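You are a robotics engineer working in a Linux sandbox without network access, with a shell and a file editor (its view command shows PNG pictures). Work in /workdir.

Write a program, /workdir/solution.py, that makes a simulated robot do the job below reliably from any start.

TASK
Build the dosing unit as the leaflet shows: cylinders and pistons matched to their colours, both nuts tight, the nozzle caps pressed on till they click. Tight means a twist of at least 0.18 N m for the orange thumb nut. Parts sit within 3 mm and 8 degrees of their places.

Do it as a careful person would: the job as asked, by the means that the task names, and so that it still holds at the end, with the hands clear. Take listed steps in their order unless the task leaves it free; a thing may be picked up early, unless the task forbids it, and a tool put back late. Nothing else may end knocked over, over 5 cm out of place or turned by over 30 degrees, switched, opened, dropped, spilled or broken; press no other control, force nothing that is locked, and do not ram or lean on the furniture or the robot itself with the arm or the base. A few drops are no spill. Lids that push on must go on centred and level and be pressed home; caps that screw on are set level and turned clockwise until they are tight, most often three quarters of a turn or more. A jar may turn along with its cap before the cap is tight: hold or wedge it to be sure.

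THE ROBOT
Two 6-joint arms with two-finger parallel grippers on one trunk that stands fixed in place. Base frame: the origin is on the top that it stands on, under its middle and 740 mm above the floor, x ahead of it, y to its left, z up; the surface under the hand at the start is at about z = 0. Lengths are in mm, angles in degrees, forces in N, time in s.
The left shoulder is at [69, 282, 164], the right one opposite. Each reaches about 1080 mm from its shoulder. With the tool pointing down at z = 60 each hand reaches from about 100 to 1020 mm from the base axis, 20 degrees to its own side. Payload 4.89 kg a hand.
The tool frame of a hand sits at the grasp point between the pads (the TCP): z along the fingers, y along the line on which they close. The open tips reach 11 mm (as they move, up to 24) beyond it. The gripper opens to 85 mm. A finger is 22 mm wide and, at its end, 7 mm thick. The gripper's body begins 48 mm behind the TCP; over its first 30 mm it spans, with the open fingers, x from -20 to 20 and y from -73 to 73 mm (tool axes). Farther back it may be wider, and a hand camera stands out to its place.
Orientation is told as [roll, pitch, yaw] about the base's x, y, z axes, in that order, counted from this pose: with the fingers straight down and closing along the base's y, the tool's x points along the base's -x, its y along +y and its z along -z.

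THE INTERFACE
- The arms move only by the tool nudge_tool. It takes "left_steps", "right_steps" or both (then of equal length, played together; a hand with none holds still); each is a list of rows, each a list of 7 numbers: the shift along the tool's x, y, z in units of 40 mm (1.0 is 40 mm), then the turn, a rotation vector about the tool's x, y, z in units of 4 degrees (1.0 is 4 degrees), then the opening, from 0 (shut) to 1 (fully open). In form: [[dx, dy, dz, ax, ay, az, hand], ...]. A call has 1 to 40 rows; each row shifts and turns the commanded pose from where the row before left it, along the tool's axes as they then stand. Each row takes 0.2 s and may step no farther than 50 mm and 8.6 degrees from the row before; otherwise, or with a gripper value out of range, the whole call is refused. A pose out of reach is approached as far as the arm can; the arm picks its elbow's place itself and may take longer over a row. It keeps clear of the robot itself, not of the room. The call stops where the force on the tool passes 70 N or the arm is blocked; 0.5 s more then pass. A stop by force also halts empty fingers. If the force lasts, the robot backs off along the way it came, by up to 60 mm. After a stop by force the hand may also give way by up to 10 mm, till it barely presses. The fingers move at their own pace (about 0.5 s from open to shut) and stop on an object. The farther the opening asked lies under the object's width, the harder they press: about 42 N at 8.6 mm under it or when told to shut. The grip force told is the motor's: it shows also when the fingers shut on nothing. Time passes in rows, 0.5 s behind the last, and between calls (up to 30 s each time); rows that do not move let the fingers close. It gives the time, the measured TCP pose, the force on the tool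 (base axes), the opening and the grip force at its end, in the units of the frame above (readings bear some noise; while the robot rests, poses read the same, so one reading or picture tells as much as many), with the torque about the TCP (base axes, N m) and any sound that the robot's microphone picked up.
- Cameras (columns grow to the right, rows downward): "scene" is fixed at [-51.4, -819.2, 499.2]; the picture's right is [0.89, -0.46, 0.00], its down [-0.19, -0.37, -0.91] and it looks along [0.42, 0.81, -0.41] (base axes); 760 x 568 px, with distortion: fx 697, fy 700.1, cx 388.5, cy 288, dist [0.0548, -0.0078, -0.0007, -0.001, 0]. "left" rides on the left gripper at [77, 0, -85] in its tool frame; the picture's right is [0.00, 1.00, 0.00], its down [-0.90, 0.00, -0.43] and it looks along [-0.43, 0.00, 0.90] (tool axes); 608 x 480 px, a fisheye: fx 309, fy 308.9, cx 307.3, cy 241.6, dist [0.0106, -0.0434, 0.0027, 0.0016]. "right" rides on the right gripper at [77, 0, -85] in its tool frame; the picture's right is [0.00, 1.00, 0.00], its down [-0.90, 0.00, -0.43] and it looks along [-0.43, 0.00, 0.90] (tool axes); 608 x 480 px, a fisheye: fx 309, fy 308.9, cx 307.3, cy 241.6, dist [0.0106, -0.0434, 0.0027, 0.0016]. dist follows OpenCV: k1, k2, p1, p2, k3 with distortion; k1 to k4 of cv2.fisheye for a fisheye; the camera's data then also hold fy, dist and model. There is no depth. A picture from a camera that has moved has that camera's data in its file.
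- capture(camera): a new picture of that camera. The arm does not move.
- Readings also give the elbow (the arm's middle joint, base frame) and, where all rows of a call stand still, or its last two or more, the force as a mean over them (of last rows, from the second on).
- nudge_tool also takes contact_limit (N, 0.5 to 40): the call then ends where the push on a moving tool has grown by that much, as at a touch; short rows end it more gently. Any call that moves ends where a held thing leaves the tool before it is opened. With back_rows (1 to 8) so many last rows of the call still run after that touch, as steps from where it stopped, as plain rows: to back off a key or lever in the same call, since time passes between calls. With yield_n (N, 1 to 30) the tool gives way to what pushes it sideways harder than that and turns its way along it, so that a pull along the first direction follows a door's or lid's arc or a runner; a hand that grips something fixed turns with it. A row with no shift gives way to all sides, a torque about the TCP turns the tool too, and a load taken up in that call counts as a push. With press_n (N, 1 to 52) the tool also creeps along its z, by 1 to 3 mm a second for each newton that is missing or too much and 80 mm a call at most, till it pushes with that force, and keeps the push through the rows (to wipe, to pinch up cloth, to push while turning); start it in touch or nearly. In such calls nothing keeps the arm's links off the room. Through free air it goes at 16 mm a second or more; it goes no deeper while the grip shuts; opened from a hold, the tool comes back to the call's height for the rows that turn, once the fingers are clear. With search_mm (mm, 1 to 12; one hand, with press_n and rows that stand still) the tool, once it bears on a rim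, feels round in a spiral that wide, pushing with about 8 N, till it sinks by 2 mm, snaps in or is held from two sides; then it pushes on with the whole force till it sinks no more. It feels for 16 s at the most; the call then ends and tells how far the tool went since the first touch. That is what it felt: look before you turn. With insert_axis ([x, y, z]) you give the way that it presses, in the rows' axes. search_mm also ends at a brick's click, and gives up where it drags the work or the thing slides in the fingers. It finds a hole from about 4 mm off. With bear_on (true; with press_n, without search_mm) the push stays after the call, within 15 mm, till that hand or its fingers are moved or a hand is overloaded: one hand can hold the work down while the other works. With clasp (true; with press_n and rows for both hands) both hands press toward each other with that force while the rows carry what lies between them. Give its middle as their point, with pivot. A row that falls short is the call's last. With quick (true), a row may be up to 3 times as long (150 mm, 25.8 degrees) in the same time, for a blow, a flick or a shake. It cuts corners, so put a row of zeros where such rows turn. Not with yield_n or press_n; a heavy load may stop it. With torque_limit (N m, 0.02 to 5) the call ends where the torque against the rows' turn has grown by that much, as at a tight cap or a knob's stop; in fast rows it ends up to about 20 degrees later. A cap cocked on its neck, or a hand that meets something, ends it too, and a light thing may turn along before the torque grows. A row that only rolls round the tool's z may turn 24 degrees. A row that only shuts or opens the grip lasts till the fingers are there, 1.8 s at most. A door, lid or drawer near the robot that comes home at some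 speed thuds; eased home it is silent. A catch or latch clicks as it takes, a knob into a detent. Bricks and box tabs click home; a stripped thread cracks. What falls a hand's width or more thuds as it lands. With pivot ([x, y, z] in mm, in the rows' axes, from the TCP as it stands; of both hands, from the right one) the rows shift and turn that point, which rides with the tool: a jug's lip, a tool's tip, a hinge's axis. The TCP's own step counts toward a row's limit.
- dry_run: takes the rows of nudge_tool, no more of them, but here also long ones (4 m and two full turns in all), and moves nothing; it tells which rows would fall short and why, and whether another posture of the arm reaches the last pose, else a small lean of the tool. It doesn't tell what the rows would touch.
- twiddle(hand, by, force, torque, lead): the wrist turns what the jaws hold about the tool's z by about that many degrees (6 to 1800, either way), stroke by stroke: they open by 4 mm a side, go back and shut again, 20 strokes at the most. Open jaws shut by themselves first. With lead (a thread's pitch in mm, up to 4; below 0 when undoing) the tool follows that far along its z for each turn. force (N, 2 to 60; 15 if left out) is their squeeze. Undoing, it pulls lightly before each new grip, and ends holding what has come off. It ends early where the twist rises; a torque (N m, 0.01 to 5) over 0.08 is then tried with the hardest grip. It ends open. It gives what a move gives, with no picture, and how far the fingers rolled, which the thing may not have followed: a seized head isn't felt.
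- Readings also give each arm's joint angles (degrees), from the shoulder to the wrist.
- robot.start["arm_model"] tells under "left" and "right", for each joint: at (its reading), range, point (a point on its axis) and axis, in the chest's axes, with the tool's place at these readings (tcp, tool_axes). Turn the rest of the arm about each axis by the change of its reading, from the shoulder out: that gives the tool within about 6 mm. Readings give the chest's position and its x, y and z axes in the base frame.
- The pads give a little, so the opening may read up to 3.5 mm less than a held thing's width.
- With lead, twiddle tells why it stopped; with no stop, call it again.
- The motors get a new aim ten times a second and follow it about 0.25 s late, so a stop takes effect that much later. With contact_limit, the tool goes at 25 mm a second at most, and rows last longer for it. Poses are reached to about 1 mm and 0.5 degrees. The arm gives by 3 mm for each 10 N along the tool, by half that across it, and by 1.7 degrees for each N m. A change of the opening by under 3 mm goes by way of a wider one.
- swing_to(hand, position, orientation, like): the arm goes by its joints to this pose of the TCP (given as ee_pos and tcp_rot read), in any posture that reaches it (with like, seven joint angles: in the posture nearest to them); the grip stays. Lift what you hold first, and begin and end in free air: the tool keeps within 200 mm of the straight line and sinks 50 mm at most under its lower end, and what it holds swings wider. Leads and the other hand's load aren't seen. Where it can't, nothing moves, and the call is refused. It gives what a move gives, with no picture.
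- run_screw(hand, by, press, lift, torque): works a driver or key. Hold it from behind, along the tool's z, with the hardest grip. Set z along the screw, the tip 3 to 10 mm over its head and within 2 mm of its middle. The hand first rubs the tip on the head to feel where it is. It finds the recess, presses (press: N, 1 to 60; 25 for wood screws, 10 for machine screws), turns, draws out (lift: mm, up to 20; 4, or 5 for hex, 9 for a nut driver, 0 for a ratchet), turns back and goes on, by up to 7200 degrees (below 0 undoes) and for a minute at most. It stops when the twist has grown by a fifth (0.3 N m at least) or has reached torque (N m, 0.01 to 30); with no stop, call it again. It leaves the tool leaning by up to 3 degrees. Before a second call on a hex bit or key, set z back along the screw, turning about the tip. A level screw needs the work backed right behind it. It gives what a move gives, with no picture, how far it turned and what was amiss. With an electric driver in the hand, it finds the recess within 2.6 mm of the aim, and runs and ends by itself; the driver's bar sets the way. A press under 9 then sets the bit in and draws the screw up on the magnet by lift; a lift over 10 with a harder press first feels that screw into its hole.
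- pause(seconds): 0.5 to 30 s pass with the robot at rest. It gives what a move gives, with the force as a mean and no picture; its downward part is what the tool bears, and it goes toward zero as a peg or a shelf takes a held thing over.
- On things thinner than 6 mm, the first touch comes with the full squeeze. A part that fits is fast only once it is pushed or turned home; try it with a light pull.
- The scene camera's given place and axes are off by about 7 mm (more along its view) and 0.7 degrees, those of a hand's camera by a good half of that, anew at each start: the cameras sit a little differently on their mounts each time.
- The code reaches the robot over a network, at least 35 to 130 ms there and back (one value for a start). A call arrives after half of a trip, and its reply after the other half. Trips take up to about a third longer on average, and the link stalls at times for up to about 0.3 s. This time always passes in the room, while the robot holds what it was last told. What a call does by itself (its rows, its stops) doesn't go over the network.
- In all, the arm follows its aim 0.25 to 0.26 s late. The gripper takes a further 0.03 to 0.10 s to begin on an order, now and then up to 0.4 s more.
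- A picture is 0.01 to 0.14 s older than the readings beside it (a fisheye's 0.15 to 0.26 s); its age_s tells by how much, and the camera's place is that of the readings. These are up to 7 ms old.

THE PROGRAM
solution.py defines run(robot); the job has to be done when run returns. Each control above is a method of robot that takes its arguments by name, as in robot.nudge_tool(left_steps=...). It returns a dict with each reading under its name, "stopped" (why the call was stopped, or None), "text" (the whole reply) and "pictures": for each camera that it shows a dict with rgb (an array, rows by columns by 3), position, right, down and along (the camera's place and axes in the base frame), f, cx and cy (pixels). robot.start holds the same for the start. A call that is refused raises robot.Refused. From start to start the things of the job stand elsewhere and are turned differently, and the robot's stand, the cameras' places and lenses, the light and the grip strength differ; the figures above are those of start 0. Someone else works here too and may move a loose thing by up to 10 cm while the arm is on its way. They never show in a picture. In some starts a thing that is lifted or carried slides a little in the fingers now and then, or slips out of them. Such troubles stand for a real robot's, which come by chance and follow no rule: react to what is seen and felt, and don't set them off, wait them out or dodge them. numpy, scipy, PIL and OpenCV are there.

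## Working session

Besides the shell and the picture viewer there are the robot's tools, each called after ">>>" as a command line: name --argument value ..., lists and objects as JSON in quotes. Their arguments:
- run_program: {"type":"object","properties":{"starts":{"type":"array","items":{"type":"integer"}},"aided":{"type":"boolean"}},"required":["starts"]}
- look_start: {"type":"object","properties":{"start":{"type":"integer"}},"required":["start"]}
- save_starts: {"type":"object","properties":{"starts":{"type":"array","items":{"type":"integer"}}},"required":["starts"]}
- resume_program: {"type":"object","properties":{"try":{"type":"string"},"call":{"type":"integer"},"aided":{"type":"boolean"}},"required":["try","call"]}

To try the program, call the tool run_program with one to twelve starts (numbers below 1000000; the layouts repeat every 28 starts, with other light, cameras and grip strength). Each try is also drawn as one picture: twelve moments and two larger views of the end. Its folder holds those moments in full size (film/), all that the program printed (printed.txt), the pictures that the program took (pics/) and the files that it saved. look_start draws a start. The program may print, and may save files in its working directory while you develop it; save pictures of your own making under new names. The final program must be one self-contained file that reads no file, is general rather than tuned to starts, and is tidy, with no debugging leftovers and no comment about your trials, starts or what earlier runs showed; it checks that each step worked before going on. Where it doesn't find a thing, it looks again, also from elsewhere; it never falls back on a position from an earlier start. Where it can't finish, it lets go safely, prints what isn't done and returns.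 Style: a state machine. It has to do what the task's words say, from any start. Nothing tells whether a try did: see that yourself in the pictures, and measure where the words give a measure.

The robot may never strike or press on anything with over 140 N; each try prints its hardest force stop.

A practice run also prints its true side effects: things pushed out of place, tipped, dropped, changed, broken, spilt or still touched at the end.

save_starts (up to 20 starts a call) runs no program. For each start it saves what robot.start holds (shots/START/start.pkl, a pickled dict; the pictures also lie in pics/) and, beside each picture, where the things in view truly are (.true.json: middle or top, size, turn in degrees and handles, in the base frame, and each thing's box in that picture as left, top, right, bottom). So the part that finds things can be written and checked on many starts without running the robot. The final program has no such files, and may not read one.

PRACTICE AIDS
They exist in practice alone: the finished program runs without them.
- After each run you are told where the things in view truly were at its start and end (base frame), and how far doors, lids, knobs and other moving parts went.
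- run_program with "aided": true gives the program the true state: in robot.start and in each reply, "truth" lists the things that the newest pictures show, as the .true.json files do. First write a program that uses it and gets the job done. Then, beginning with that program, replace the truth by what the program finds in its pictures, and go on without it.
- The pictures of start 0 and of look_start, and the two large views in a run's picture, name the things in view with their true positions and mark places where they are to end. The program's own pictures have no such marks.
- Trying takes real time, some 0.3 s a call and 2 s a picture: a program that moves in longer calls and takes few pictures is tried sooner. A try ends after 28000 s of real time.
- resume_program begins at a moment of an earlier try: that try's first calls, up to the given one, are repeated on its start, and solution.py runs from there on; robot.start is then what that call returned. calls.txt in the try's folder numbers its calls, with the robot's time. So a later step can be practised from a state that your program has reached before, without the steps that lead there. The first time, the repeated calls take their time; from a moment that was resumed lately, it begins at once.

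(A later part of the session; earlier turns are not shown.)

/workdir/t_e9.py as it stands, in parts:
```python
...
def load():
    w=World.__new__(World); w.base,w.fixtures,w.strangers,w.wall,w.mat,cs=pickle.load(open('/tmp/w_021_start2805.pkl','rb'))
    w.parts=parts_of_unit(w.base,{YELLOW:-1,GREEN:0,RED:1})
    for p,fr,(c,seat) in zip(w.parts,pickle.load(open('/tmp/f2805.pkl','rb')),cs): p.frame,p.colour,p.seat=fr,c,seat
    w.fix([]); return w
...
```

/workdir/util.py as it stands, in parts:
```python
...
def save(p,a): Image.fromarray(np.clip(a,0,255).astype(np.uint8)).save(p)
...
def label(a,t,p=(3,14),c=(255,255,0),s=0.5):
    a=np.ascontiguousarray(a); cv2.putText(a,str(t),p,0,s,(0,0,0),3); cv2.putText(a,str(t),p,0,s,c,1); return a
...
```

View /workdir/v/p.png

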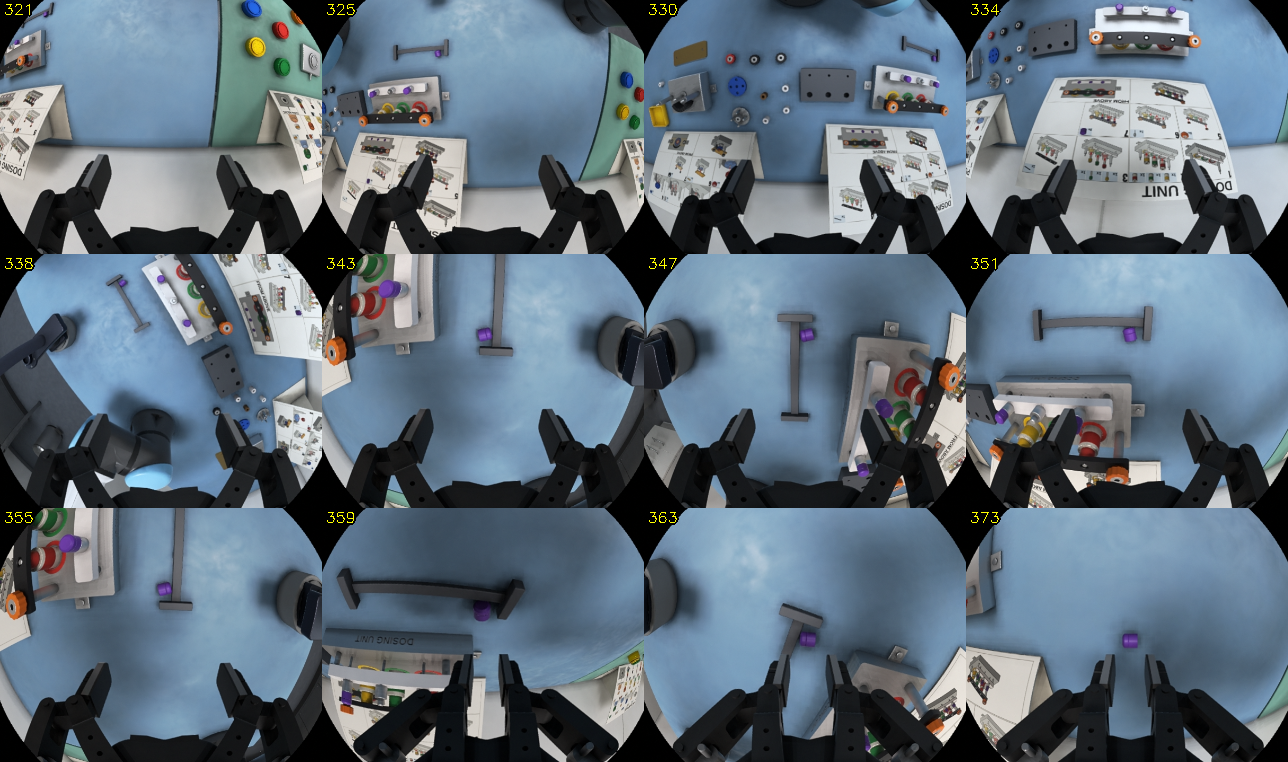

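View /workdir/runs/029_start4057/film.png

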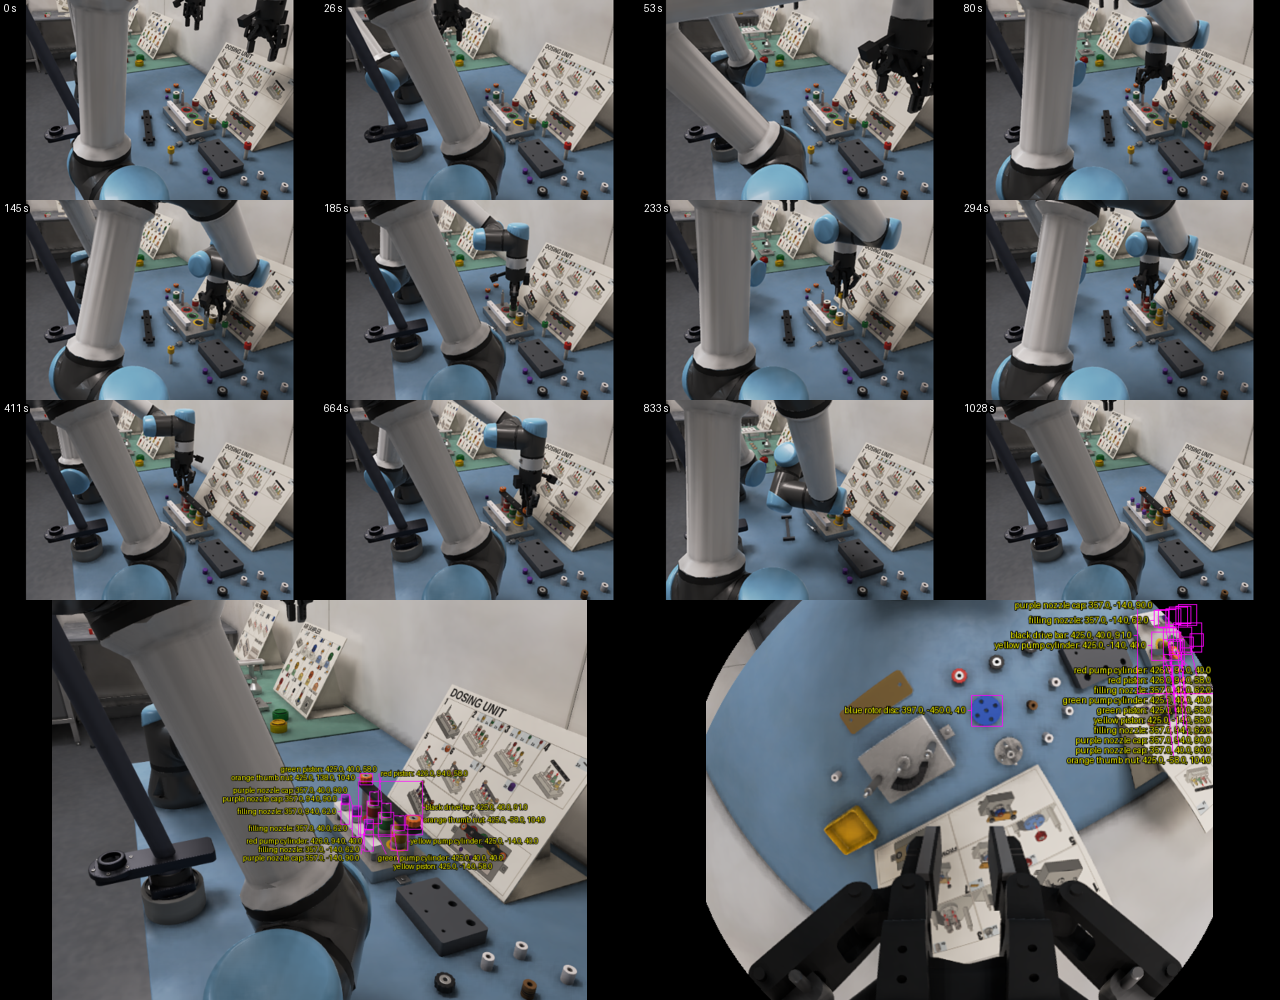

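>>> run_program --starts '[4034,4037,4040,4043,4046,4049,4052,4055,4058,4087]'

```text
start 4034: the program ran to its end; ended at 1122 s after 371 calls; force stops 0; side effects: none; picture: runs/030_start4034/film.png
truly, at the start (base frame, mm): red pump cylinder middle [269.0, 383.0, 28.0], turned -132.0 degrees; red piston middle [371.0, -215.0, 36.0], turned 133.0 degrees; filling nozzle middle [368.0, 46.0, 8.0], turned 14.0 degrees; green pump cylinder middle [222.0, 44.0, 28.0], turned -64.0 degrees; green piston middle [115.0, -113.0, 36.0], turned 24.0 degrees; filling nozzle middle [453.0, -293.0, 8.0], turned 160.0 degrees; yellow pump cylinder middle [434.0, 370.0, 28.0], turned 161.0 degrees; yellow piston middle [373.0, -168.0, 36.0], turned -39.0 degrees; filling nozzle middle [25.0, -130.0, 8.0], turned -126.0 degrees; black drive bar middle [167.0, 100.0, 16.0], turned -90.0 degrees; purple nozzle cap middle [208.0, -8.0, 8.0], turned 21.0 degrees; purple nozzle cap middle [192.0, -154.0, 8.0], turned 102.0 degrees; purple nozzle cap middle [365.0, -94.0, 8.0], turned -42.0 degrees; orange thumb nut middle [303.0, 241.0, 9.0], turned 17.0 degrees; orange thumb nut middle [319.0, 314.0, 9.0], turned 153.0 degrees; leaflet middle [514.0, 20.0, 133.0], turned -86.0 degrees
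truly, at the end (base frame, mm): red pump cylinder middle [325.0, 95.0, 40.0], turned 167.0 degrees; red piston middle [325.0, 95.0, 58.0], turned 165.0 degrees; filling nozzle middle [257.0, -14.0, 62.0], turned 89.0 degrees; green pump cylinder middle [325.0, 41.0, 40.0], turned -97.0 degrees; green piston middle [325.0, 41.0, 58.0], turned 12.0 degrees; filling nozzle middle [257.0, 94.0, 62.0], turned 139.0 degrees; yellow pump cylinder middle [326.0, -14.0, 40.0], turned 102.0 degrees; yellow piston middle [326.0, -14.0, 58.0], turned -26.0 degrees; filling nozzle middle [257.0, 40.0, 62.0], turned -177.0 degrees; black drive bar middle [326.0, 40.0, 91.0], turned -90.0 degrees; purple nozzle cap middle [257.0, -14.0, 90.0], turned 66.0 degrees; purple nozzle cap middle [257.0, 94.0, 90.0], turned 133.0 degrees; purple nozzle cap middle [257.0, 40.0, 90.0], turned 79.0 degrees; orange thumb nut middle [325.0, -58.0, 104.0], turned -85.0 degrees; orange thumb nut middle [325.0, 138.0, 104.0], turned 33.0 degrees; leaflet middle [536.0, -620.0, 133.0], turned -90.0 degrees
transfer: the left arm was stopped on its way up: stopped in row 7 (left hand): the held thing left the tool; the commanded pose is now the measured one
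The dosing unit is built.

start 4037: the program ran to its end; ended at 1037 s after 328 calls; force stops 0; side effects: none; picture: runs/030_start4037/film.png
truly, at the start (base frame, mm): red pump cylinder middle [322.0, 130.0, 28.0], turned 153.0 degrees; red piston middle [324.0, -128.0, 36.0], turned 11.0 degrees; filling nozzle middle [461.0, -85.0, 27.0], turned -62.0 degrees; green pump cylinder middle [385.0, 132.0, 28.0], turned 54.0 degrees; green piston middle [286.0, -175.0, 36.0], turned -44.0 degrees; filling nozzle middle [266.0, -360.0, 8.0], turned 92.0 degrees; yellow pump cylinder middle [336.0, 334.0, 28.0], turned 179.0 degrees; yellow piston middle [210.0, -132.0, 36.0], turned -93.0 degrees; filling nozzle middle [477.0, -307.0, 8.0], turned -38.0 degrees; black drive bar middle [240.0, 51.0, 16.0], turned -78.0 degrees; purple nozzle cap middle [161.0, -189.0, 8.0], turned -80.0 degrees; purple nozzle cap middle [234.0, -188.0, 8.0], turned 8.0 degrees; purple nozzle cap middle [225.0, -263.0, 8.0], turned -79.0 degrees; orange thumb nut middle [532.0, 276.0, 9.0], turned -80.0 degrees; orange thumb nut middle [316.0, 205.0, 9.0], turned -117.0 degrees; leaflet middle [621.0, -49.0, 133.0], turned -89.0 degrees
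truly, at the end (base frame, mm): red pump cylinder middle [426.0, -6.0, 40.0], turned 138.0 degrees; red piston middle [426.0, -6.0, 58.0], turned 42.0 degrees; filling nozzle middle [357.0, -114.0, 62.0], turned 50.0 degrees; green pump cylinder middle [425.0, -60.0, 40.0], turned 39.0 degrees; green piston middle [425.0, -60.0, 58.0], turned -45.0 degrees; filling nozzle middle [357.0, -60.0, 62.0], turned 89.0 degrees; yellow pump cylinder middle [425.0, -114.0, 40.0], turned 119.0 degrees; yellow piston middle [425.0, -114.0, 58.0], turned -109.0 degrees; filling nozzle middle [357.0, -6.0, 62.0], turned 154.0 degrees; black drive bar middle [425.0, -59.0, 91.0], turned -90.0 degrees; purple nozzle cap middle [357.0, -6.0, 90.0], turned -82.0 degrees; purple nozzle cap middle [357.0, -114.0, 90.0], turned 8.0 degrees; purple nozzle cap middle [357.0, -60.0, 90.0], turned -79.0 degrees; orange thumb nut middle [425.0, -158.0, 104.0], turned 165.0 degrees; orange thumb nut middle [425.0, 38.0, 104.0], turned 139.0 degrees; worn roller middle [427.0, -470.0, 11.0], turned 90.0 degrees
transfer: the right arm did not get through: stopped in row 27 (right hand): the held thing left the tool; the commanded pose is now the measured one
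The dosing unit is built.

start 4040: the program ran to its end; ended at 1027 s after 336 calls; force stops 0; side effects: none; picture: runs/030_start4040/film.png
truly, at the start (base frame, mm): red pump cylinder middle [298.0, 192.0, 28.0], turned 78.0 degrees; red piston middle [401.0, -136.0, 36.0], turned 96.0 degrees; filling nozzle middle [414.0, -272.0, 8.0], turned 157.0 degrees; green pump cylinder middle [53.0, 115.0, 28.0], turned 81.0 degrees; green piston middle [371.0, -28.0, 36.0], turned 156.0 degrees; filling nozzle middle [402.0, -23.0, 8.0], turned 76.0 degrees; yellow pump cylinder middle [222.0, 37.0, 28.0], turned 90.0 degrees; yellow piston middle [84.0, 31.0, 36.0], turned 131.0 degrees; filling nozzle middle [201.0, -156.0, 8.0], turned 0.0 degrees; black drive bar middle [143.0, 86.0, 16.0], turned -89.0 degrees; purple nozzle cap middle [228.0, -84.0, 8.0], turned 67.0 degrees; purple nozzle cap middle [412.0, 94.0, 8.0], turned 27.0 degrees; purple nozzle cap middle [392.0, -210.0, 8.0], turned -79.0 degrees; orange thumb nut middle [386.0, 38.0, 9.0], turned -34.0 degrees; orange thumb nut middle [260.0, 273.0, 9.0], turned 87.0 degrees; leaflet middle [536.0, 40.0, 133.0], turned -90.0 degrees
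truly, at the end (base frame, mm): red pump cylinder middle [325.0, 94.0, 40.0], turned 48.0 degrees; red piston middle [325.0, 94.0, 58.0], turned 125.0 degrees; filling nozzle middle [257.0, 94.0, 62.0], turned 146.0 degrees; green pump cylinder middle [325.0, 40.0, 40.0], turned 97.0 degrees; green piston middle [325.0, 40.0, 58.0], turned 170.0 degrees; filling nozzle middle [257.0, 40.0, 62.0], turned -154.0 degrees; yellow pump cylinder middle [325.0, -14.0, 40.0], turned 59.0 degrees; yellow piston middle [326.0, -14.0, 58.0], turned 146.0 degrees; filling nozzle middle [257.0, -14.0, 62.0], turned 116.0 degrees; black drive bar middle [325.0, 40.0, 91.0], turned -90.0 degrees; purple nozzle cap middle [257.0, 94.0, 90.0], turned 83.0 degrees; purple nozzle cap middle [257.0, -14.0, 90.0], turned 42.0 degrees; purple nozzle cap middle [257.0, 40.0, 90.0], turned -50.0 degrees; orange thumb nut middle [325.0, -58.0, 104.0], turned -156.0 degrees; orange thumb nut middle [325.0, 138.0, 104.0], turned -20.0 degrees; leaflet middle [536.0, -620.0, 133.0], turned -90.0 degrees
The dosing unit is built.

start 4043: the program ran to its end; ended at 1063 s after 317 calls; force stops 0; side effects: none; picture: runs/030_start4043/film.png
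truly, at the start (base frame, mm): red pump cylinder middle [196.0, 99.0, 28.0], turned -117.0 degrees; red piston middle [395.0, -191.0, 36.0], turned -172.0 degrees; filling nozzle middle [386.0, -28.0, 8.0], turned -137.0 degrees; green pump cylinder middle [278.0, 96.0, 28.0], turned 59.0 degrees; green piston middle [98.0, -285.0, 36.0], turned 141.0 degrees; filling nozzle middle [349.0, -241.0, 8.0], turned -55.0 degrees; yellow pump cylinder middle [269.0, 266.0, 28.0], turned -113.0 degrees; yellow piston middle [225.0, -179.0, 36.0], turned -1.0 degrees; filling nozzle middle [225.0, -229.0, 8.0], turned -12.0 degrees; black drive bar middle [166.0, -54.0, 16.0], turned -95.0 degrees; purple nozzle cap middle [397.0, -120.0, 8.0], turned 145.0 degrees; purple nozzle cap middle [70.0, -94.0, 8.0], turned 51.0 degrees; purple nozzle cap middle [194.0, -301.0, 8.0], turned -11.0 degrees; orange thumb nut middle [394.0, 30.0, 9.0], turned -88.0 degrees; orange thumb nut middle [337.0, 53.0, 9.0], turned -1.0 degrees; leaflet middle [528.0, -115.0, 133.0], turned -91.0 degrees
truly, at the end (base frame, mm): red pump cylinder middle [324.0, -56.0, 40.0], turned -116.0 degrees; red piston middle [324.0, -55.0, 58.0], turned -161.0 degrees; filling nozzle middle [257.0, -110.0, 62.0], turned 78.0 degrees; green pump cylinder middle [326.0, -110.0, 40.0], turned 44.0 degrees; green piston middle [325.0, -110.0, 58.0], turned -130.0 degrees; filling nozzle middle [257.0, -56.0, 62.0], turned -17.0 degrees; yellow pump cylinder middle [325.0, -164.0, 40.0], turned -173.0 degrees; yellow piston middle [326.0, -164.0, 58.0], turned 29.0 degrees; filling nozzle middle [257.0, -164.0, 62.0], turned 68.0 degrees; black drive bar middle [325.0, -110.0, 91.0], turned -90.0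 degrees; purple nozzle cap middle [257.0, -56.0, 90.0], turned 146.0 degrees; purple nozzle cap middle [257.0, -110.0, 90.0], turned 20.0 degrees; purple nozzle cap middle [257.0, -164.0, 90.0], turned -26.0 degrees; orange thumb nut middle [325.0, -12.0, 104.0], turned -177.0 degrees; orange thumb nut middle [325.0, -208.0, 104.0], turned -146.0 degrees; roller middle [397.0, -520.0, 11.0], turned 90.0 degrees
The dosing unit is built.

start 4046: the program ran to its end; ended at 914 s after 279 calls; force stops 0; side effects: none; picture: runs/030_start4046/film.png
truly, at the start (base frame, mm): red pump cylinder middle [458.0, 328.0, 28.0], turned -145.0 degrees; red piston middle [154.0, -78.0, 36.0], turned -76.0 degrees; filling nozzle middle [200.0, -113.0, 8.0], turned 170.0 degrees; green pump cylinder middle [472.0, 265.0, 28.0], turned -179.0 degrees; green piston middle [314.0, -165.0, 36.0], turned -97.0 degrees; filling nozzle middle [497.0, -200.0, 8.0], turned -148.0 degrees; yellow pump cylinder middle [332.0, 196.0, 28.0], turned 2.0 degrees; yellow piston middle [300.0, -251.0, 36.0], turned -84.0 degrees; filling nozzle middle [242.0, -36.0, 8.0], turned -4.0 degrees; black drive bar middle [268.0, 171.0, 16.0], turned -83.0 degrees; purple nozzle cap middle [442.0, 222.0, 8.0], turned 164.0 degrees; purple nozzle cap middle [306.0, -37.0, 8.0], turned 88.0 degrees; purple nozzle cap middle [147.0, -280.0, 8.0], turned -67.0 degrees; orange thumb nut middle [489.0, 57.0, 9.0], turned 101.0 degrees; orange thumb nut middle [194.0, 54.0, 9.0], turned 54.0 degrees; leaflet middle [636.0, 40.0, 133.0], turned -90.0 degrees
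truly, at the end (base frame, mm): red pump cylinder middle [425.0, 94.0, 40.0], turned 170.0 degrees; red piston middle [425.0, 94.0, 58.0], turned -77.0 degrees; filling nozzle middle [357.0, 94.0, 62.0], turned 131.0 degrees; green pump cylinder middle [425.0, 40.0, 40.0], turned 151.0 degrees; green piston middle [425.0, 40.0, 58.0], turned -80.0 degrees; filling nozzle middle [357.0, -14.0, 62.0], turned 116.0 degrees; yellow pump cylinder middle [424.0, -14.0, 40.0], turned -28.0 degrees; yellow piston middle [425.0, -14.0, 58.0], turned -71.0 degrees; filling nozzle middle [357.0, 40.0, 62.0], turned 84.0 degrees; black drive bar middle [425.0, 40.0, 91.0], turned -90.0 degrees; purple nozzle cap middle [357.0, 40.0, 90.0], turned 179.0 degrees; purple nozzle cap middle [357.0, -14.0, 90.0], turned 103.0 degrees; purple nozzle cap middle [357.0, 94.0, 90.0], turned -82.0 degrees; orange thumb nut middle [425.0, 138.0, 104.0], turned -17.0 degrees; orange thumb nut middle [425.0, -58.0, 104.0], turned -17.0 degrees; blue rotor disc middle [397.0, -450.0, 4.0], turned 90.0 degrees
The dosing unit is built.

start 4049: the program ran to its end; ended at 1029 s after 340 calls; force stops 0; side effects: none; picture: runs/030_start4049/film.png
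truly, at the start (base frame, mm): red piston middle [420.0, -214.0, 36.0], turned -112.0 degrees; filling nozzle middle [219.0, -351.0, 8.0], turned 10.0 degrees; green pump cylinder middle [610.0, 179.0, 28.0], turned -58.0 degrees; green piston middle [219.0, -202.0, 36.0], turned 168.0 degrees; filling nozzle middle [124.0, -155.0, 8.0], turned -112.0 degrees; yellow pump cylinder middle [280.0, 80.0, 28.0], turned 60.0 degrees; yellow piston middle [504.0, -428.0, 36.0], turned 132.0 degrees; filling nozzle middle [167.0, -272.0, 8.0], turned 165.0 degrees; black drive bar middle [215.0, -46.0, 16.0], turned -87.0 degrees; purple nozzle cap middle [447.0, -286.0, 8.0], turned 66.0 degrees; purple nozzle cap middle [445.0, -158.0, 8.0], turned 21.0 degrees; purple nozzle cap middle [466.0, -359.0, 8.0], turned 70.0 degrees; orange thumb nut middle [445.0, -63.0, 9.0], turned -37.0 degrees; orange thumb nut middle [399.0, 66.0, 9.0], turned -23.0 degrees; leaflet middle [579.0, -98.0, 133.0], turned -90.0 degrees; grey parts block middle [347.0, -350.0, 14.0], turned -90.0 degrees
truly, at the end (base frame, mm): red pump cylinder middle [375.0, -57.0, 40.0], turned -30.0 degrees; red piston middle [375.0, -56.0, 58.0], turned -95.0 degrees; filling nozzle middle [307.0, -109.0, 62.0], turned 139.0 degrees; green pump cylinder middle [374.0, -110.0, 40.0], turned -57.0 degrees; green piston middle [375.0, -110.0, 58.0], turned 169.0 degrees; filling nozzle middle [307.0, -56.0, 62.0], turned 27.0 degrees; yellow pump cylinder middle [375.0, -164.0, 40.0], turned 59.0 degrees; yellow piston middle [375.0, -164.0, 58.0], turned 163.0 degrees; filling nozzle middle [307.0, -164.0, 62.0], turned 22.0 degrees; black drive bar middle [375.0, -110.0, 91.0], turned -90.0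 degrees; purple nozzle cap middle [307.0, -164.0, 90.0], turned 96.0 degrees; purple nozzle cap middle [307.0, -109.0, 90.0], turned 6.0 degrees; purple nozzle cap middle [307.0, -56.0, 90.0], turned 130.0 degrees; orange thumb nut middle [375.0, -12.0, 104.0], turned 20.0 degrees; orange thumb nut middle [375.0, -208.0, 104.0], turned -79.0 degrees; worn roller middle [377.0, -520.0, 11.0], turned 90.0 degrees
grasp: the fingers shut to 0 mm instead of holding the nozzle
transfer: the right arm did not get through: stopped in row 15 (right hand): the held thing left the tool; the commanded pose is now the measured one
The dosing unit is built.

start 4052: the program ran to its end; ended at 947 s after 305 calls; force stops 0; side effects: none; picture: runs/030_start4052/film.png
truly, at the start (base frame, mm): red pump cylinder middle [205.0, 130.0, 28.0], turned -92.0 degrees; red piston middle [330.0, 36.0, 36.0], turned 28.0 degrees; filling nozzle middle [238.0, -224.0, 8.0], turned 37.0 degrees; green pump cylinder middle [180.0, 65.0, 28.0], turned 19.0 degrees; green piston middle [306.0, -126.0, 36.0], turned -138.0 degrees; filling nozzle middle [341.0, -272.0, 8.0], turned -148.0 degrees; yellow pump cylinder middle [407.0, 238.0, 28.0], turned -9.0 degrees; yellow piston middle [199.0, -90.0, 36.0], turned 179.0 degrees; filling nozzle middle [479.0, -212.0, 8.0], turned 11.0 degrees; black drive bar middle [264.0, 111.0, 16.0], turned -86.0 degrees; purple nozzle cap middle [219.0, -287.0, 8.0], turned -138.0 degrees; purple nozzle cap middle [314.0, -58.0, 8.0], turned -113.0 degrees; purple nozzle cap middle [257.0, -131.0, 8.0], turned -87.0 degrees; orange thumb nut middle [300.0, 277.0, 9.0], turned 117.0 degrees; orange thumb nut middle [512.0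, 307.0, 9.0], turned -160.0 degrees; leaflet middle [616.0, 30.0, 133.0], turned -89.0 degrees
truly, at the end (base frame, mm): red pump cylinder middle [424.0, 94.0, 40.0], turned -92.0 degrees; red piston middle [424.0, 94.0, 58.0], turned 2.0 degrees; filling nozzle middle [357.0, 94.0, 62.0], turned 133.0 degrees; green pump cylinder middle [425.0, 41.0, 40.0], turned 34.0 degrees; green piston middle [425.0, 41.0, 58.0], turned -123.0 degrees; filling nozzle middle [357.0, 40.0, 62.0], turned 57.0 degrees; yellow pump cylinder middle [424.0, -14.0, 40.0], turned -38.0 degrees; yellow piston middle [425.0, -14.0, 58.0], turned 164.0 degrees; filling nozzle middle [357.0, -14.0, 62.0], turned 114.0 degrees; black drive bar middle [425.0, 40.0, 91.0], turned -90.0 degrees; purple nozzle cap middle [357.0, 40.0, 90.0], turned -108.0 degrees; purple nozzle cap middle [357.0, 94.0, 90.0], turned -84.0 degrees; purple nozzle cap middle [357.0, -14.0, 90.0], turned -72.0 degrees; orange thumb nut middle [425.0, -58.0, 104.0], turned 2.0 degrees; orange thumb nut middle [425.0, 138.0, 104.0], turned 79.0 degrees; blue rotor disc middle [397.0, -450.0, 4.0], turned 90.0 degrees
The dosing unit is built.

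start 4055: the program ran to its end; ended at 1044 s after 321 calls; force stops 0; side effects: none; picture: runs/030_start4055/film.png
truly, at the start (base frame, mm): red pump cylinder middle [363.0, 251.0, 28.0], turned -14.0 degrees; red piston middle [217.0, -133.0, 36.0], turned -93.0 degrees; filling nozzle middle [303.0, -278.0, 8.0], turned 0.0 degrees; green pump cylinder middle [500.0, -52.0, 28.0], turned 105.0 degrees; green piston middle [563.0, -285.0, 36.0], turned 126.0 degrees; filling nozzle middle [415.0, -151.0, 8.0], turned -38.0 degrees; yellow pump cylinder middle [417.0, 234.0, 28.0], turned -166.0 degrees; yellow piston middle [231.0, -375.0, 36.0], turned 79.0 degrees; filling nozzle middle [531.0, -348.0, 8.0], turned 70.0 degrees; black drive bar middle [292.0, -13.0, 16.0], turned -88.0 degrees; purple nozzle cap middle [122.0, 26.0, 8.0], turned 146.0 degrees; purple nozzle cap middle [474.0, -155.0, 8.0], turned 22.0 degrees; purple nozzle cap middle [276.0, -181.0, 8.0], turned 144.0 degrees; orange thumb nut middle [498.0, 287.0, 9.0], turned -48.0 degrees; orange thumb nut middle [227.0, 177.0, 9.0], turned -40.0 degrees; leaflet middle [636.0, -10.0, 133.0], turned -90.0 degrees
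truly, at the end (base frame, mm): red pump cylinder middle [425.0, 43.0, 40.0], turned -57.0 degrees; red piston middle [425.0, 44.0, 58.0], turned -78.0 degrees; filling nozzle middle [357.0, 44.0, 62.0], turned 131.0 degrees; green pump cylinder middle [426.0, -10.0, 40.0], turned 106.0 degrees; green piston middle [425.0, -10.0, 58.0], turned 154.0 degrees; filling nozzle middle [357.0, -64.0, 62.0], turned 56.0 degrees; yellow pump cylinder middle [426.0, -64.0, 40.0], turned 165.0 degrees; yellow piston middle [425.0, -64.0, 58.0], turned 79.0 degrees; filling nozzle middle [357.0, -10.0, 62.0], turned 72.0 degrees; black drive bar middle [425.0, -10.0, 91.0], turned -90.0 degrees; purple nozzle cap middle [357.0, 44.0, 90.0], turned 141.0 degrees; purple nozzle cap middle [357.0, -64.0, 90.0], turned 51.0 degrees; purple nozzle cap middle [357.0, -10.0, 90.0], turned 158.0 degrees; orange thumb nut middle [425.0, 88.0, 104.0], turned -168.0 degrees; orange thumb nut middle [425.0, -108.0, 104.0], turned -127.0 degrees; blue rotor disc middle [397.0, -500.0, 4.0], turned 90.0 degrees
The dosing unit is built.

start 4058: the program ran to its end; ended at 970 s after 300 calls; force stops 0; side effects: none; picture: runs/030_start4058/film.png
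truly, at the start (base frame, mm): red pump cylinder middle [386.0, 201.0, 28.0], turned -156.0 degrees; red piston middle [358.0, -236.0, 36.0], turned -7.0 degrees; filling nozzle middle [374.0, -232.0, 8.0], turned 20.0 degrees; green pump cylinder middle [336.0, 112.0, 28.0], turned 35.0 degrees; green piston middle [486.0, -139.0, 36.0], turned 83.0 degrees; filling nozzle middle [318.0, -138.0, 8.0], turned -160.0 degrees; yellow pump cylinder middle [166.0, 178.0, 28.0], turned -86.0 degrees; yellow piston middle [242.0, -250.0, 36.0], turned -54.0 degrees; filling nozzle middle [288.0, -322.0, 8.0], turned -64.0 degrees; black drive bar middle [255.0, 18.0, 16.0], turned -89.0 degrees; purple nozzle cap middle [315.0, 182.0, 8.0], turned 88.0 degrees; purple nozzle cap middle [174.0, -19.0, 8.0], turned -173.0 degrees; purple nozzle cap middle [301.0, -219.0, 8.0], turned -142.0 degrees; orange thumb nut middle [462.0, 137.0, 9.0], turned -159.0 degrees; orange thumb nut middle [301.0, 227.0, 9.0], turned 118.0 degrees; leaflet middle [620.0, 3.0, 133.0], turned -93.0 degrees
truly, at the end (base frame, mm): red pump cylinder middle [426.0, -6.0, 40.0], turned 174.0 degrees; red piston middle [426.0, -6.0, 58.0], turned 9.0 degrees; filling nozzle middle [358.0, -60.0, 62.0], turned 139.0 degrees; green pump cylinder middle [426.0, -60.0, 40.0], turned 20.0 degrees; green piston middle [426.0, -60.0, 58.0], turned 97.0 degrees; filling nozzle middle [357.0, -114.0, 62.0], turned 153.0 degrees; yellow pump cylinder middle [425.0, -114.0, 40.0], turned -102.0 degrees; yellow piston middle [425.0, -114.0, 58.0], turned -40.0 degrees; filling nozzle middle [357.0, -6.0, 62.0], turned 113.0 degrees; black drive bar middle [425.0, -60.0, 91.0], turned -90.0 degrees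; purple nozzle cap middle [357.0, -114.0, 90.0], turned 58.0 degrees; purple nozzle cap middle [357.0, -6.0, 90.0], turned 172.0 degrees; purple nozzle cap middle [358.0, -60.0, 90.0], turned -127.0 degrees; orange thumb nut middle [425.0, 38.0, 104.0], turned 99.0 degrees; orange thumb nut middle [425.0, -158.0, 104.0], turned 13.0 degrees; worn roller middle [427.0, -470.0, 11.0], turned 90.0 degrees
The dosing unit is built.

start 4087: the program ran to its end; ended at 1002 s after 321 calls; force stops 0; side effects: none; picture: runs/030_start4087/film.png
truly, at the start (base frame, mm): red pump cylinder middle [285.0, 116.0, 28.0], turned 128.0 degrees; red piston middle [236.0, -313.0, 36.0], turned -18.0 degrees; filling nozzle middle [201.0, -432.0, 8.0], turned -137.0 degrees; green pump cylinder middle [272.0, -44.0, 28.0], turned -78.0 degrees; green piston middle [265.0, -188.0, 36.0], turned -133.0 degrees; filling nozzle middle [447.0, -405.0, 8.0], turned 16.0 degrees; yellow pump cylinder middle [97.0, -21.0, 28.0], turned -130.0 degrees; yellow piston middle [133.0, -141.0, 36.0], turned 67.0 degrees; filling nozzle middle [94.0, -251.0, 8.0], turned -110.0 degrees; black drive bar middle [212.0, -50.0, 16.0], turned -90.0 degrees; purple nozzle cap middle [117.0, 32.0, 8.0], turned 106.0 degrees; purple nozzle cap middle [193.0, -322.0, 8.0], turned 37.0 degrees; purple nozzle cap middle [159.0, -68.0, 8.0], turned 60.0 degrees; orange thumb nut middle [230.0, 137.0, 9.0], turned -160.0 degrees; orange thumb nut middle [381.0, 46.0, 9.0], turned -8.0 degrees; leaflet middle [568.0, -144.0, 133.0], turned -92.0 degrees
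truly, at the end (base frame, mm): red pump cylinder middle [374.0, -56.0, 40.0], turned 113.0 degrees; red piston middle [375.0, -56.0, 58.0], turned 13.0 degrees; filling nozzle middle [307.0, -164.0, 62.0], turned -3.0 degrees; green pump cylinder middle [375.0, -109.0, 40.0], turned -63.0 degrees; green piston middle [375.0, -109.0, 58.0], turned -136.0 degrees; filling nozzle middle [307.0, -110.0, 62.0], turned 78.0 degrees; yellow pump cylinder middle [375.0, -164.0, 40.0], turned -98.0 degrees; yellow piston middle [375.0, -164.0, 58.0], turned 23.0 degrees; filling nozzle middle [307.0, -56.0, 62.0], turned 10.0 degrees; black drive bar middle [376.0, -110.0, 91.0], turned -90.0 degrees; purple nozzle cap middle [307.0, -56.0, 90.0], turned 91.0 degrees; purple nozzle cap middle [307.0, -164.0, 90.0], turned 40.0 degrees; purple nozzle cap middle [307.0, -110.0, 90.0], turned 29.0 degrees; orange thumb nut middle [375.0, -208.0, 104.0], turned 113.0 degrees; orange thumb nut middle [375.0, -12.0, 104.0], turned -173.0 degrees; worn roller middle [377.0, -520.0, 11.0], turned 90.0 degrees
The dosing unit is built.
```

```bash
cd /workdir && md5sum solution.py runs/030_start4087/solution.py runs/029_start4033/solution.py && grep -c "DEV\|truth\|open(" solution.py; python3 - <<'E'
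from t_fin import *
ims=[]
for d in sorted(glob.glob('runs/030_*')):
    f=sorted(glob.glob(d+'/film/*.png'))[-1]
    ims.append(label(cv2.resize(load(f),(320,240),interpolation=cv2.INTER_AREA),d[-4:],s=.5))
ims+=[ims[0]*0]*2
save('v/p.png',np.vstack([np.hstack(ims[i:i+4]) for i in range(0,12,4)]))
E
```

```text
7b6a393b357f06aede011d3ab42a9f51  solution.py
7b6a393b357f06aede011d3ab42a9f51  runs/030_start4087/solution.py
7b6a393b357f06aede011d3ab42a9f51  runs/029_start4033/solution.py
0
```

View /workdir/v/p.png

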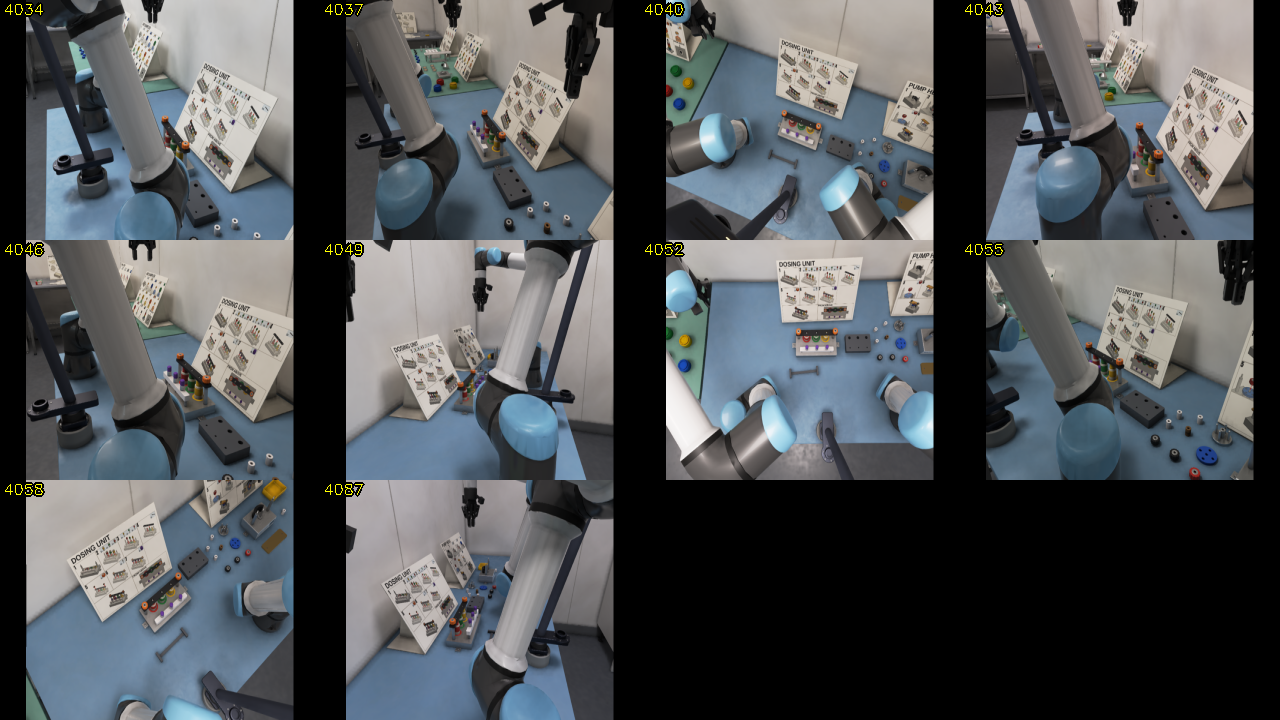

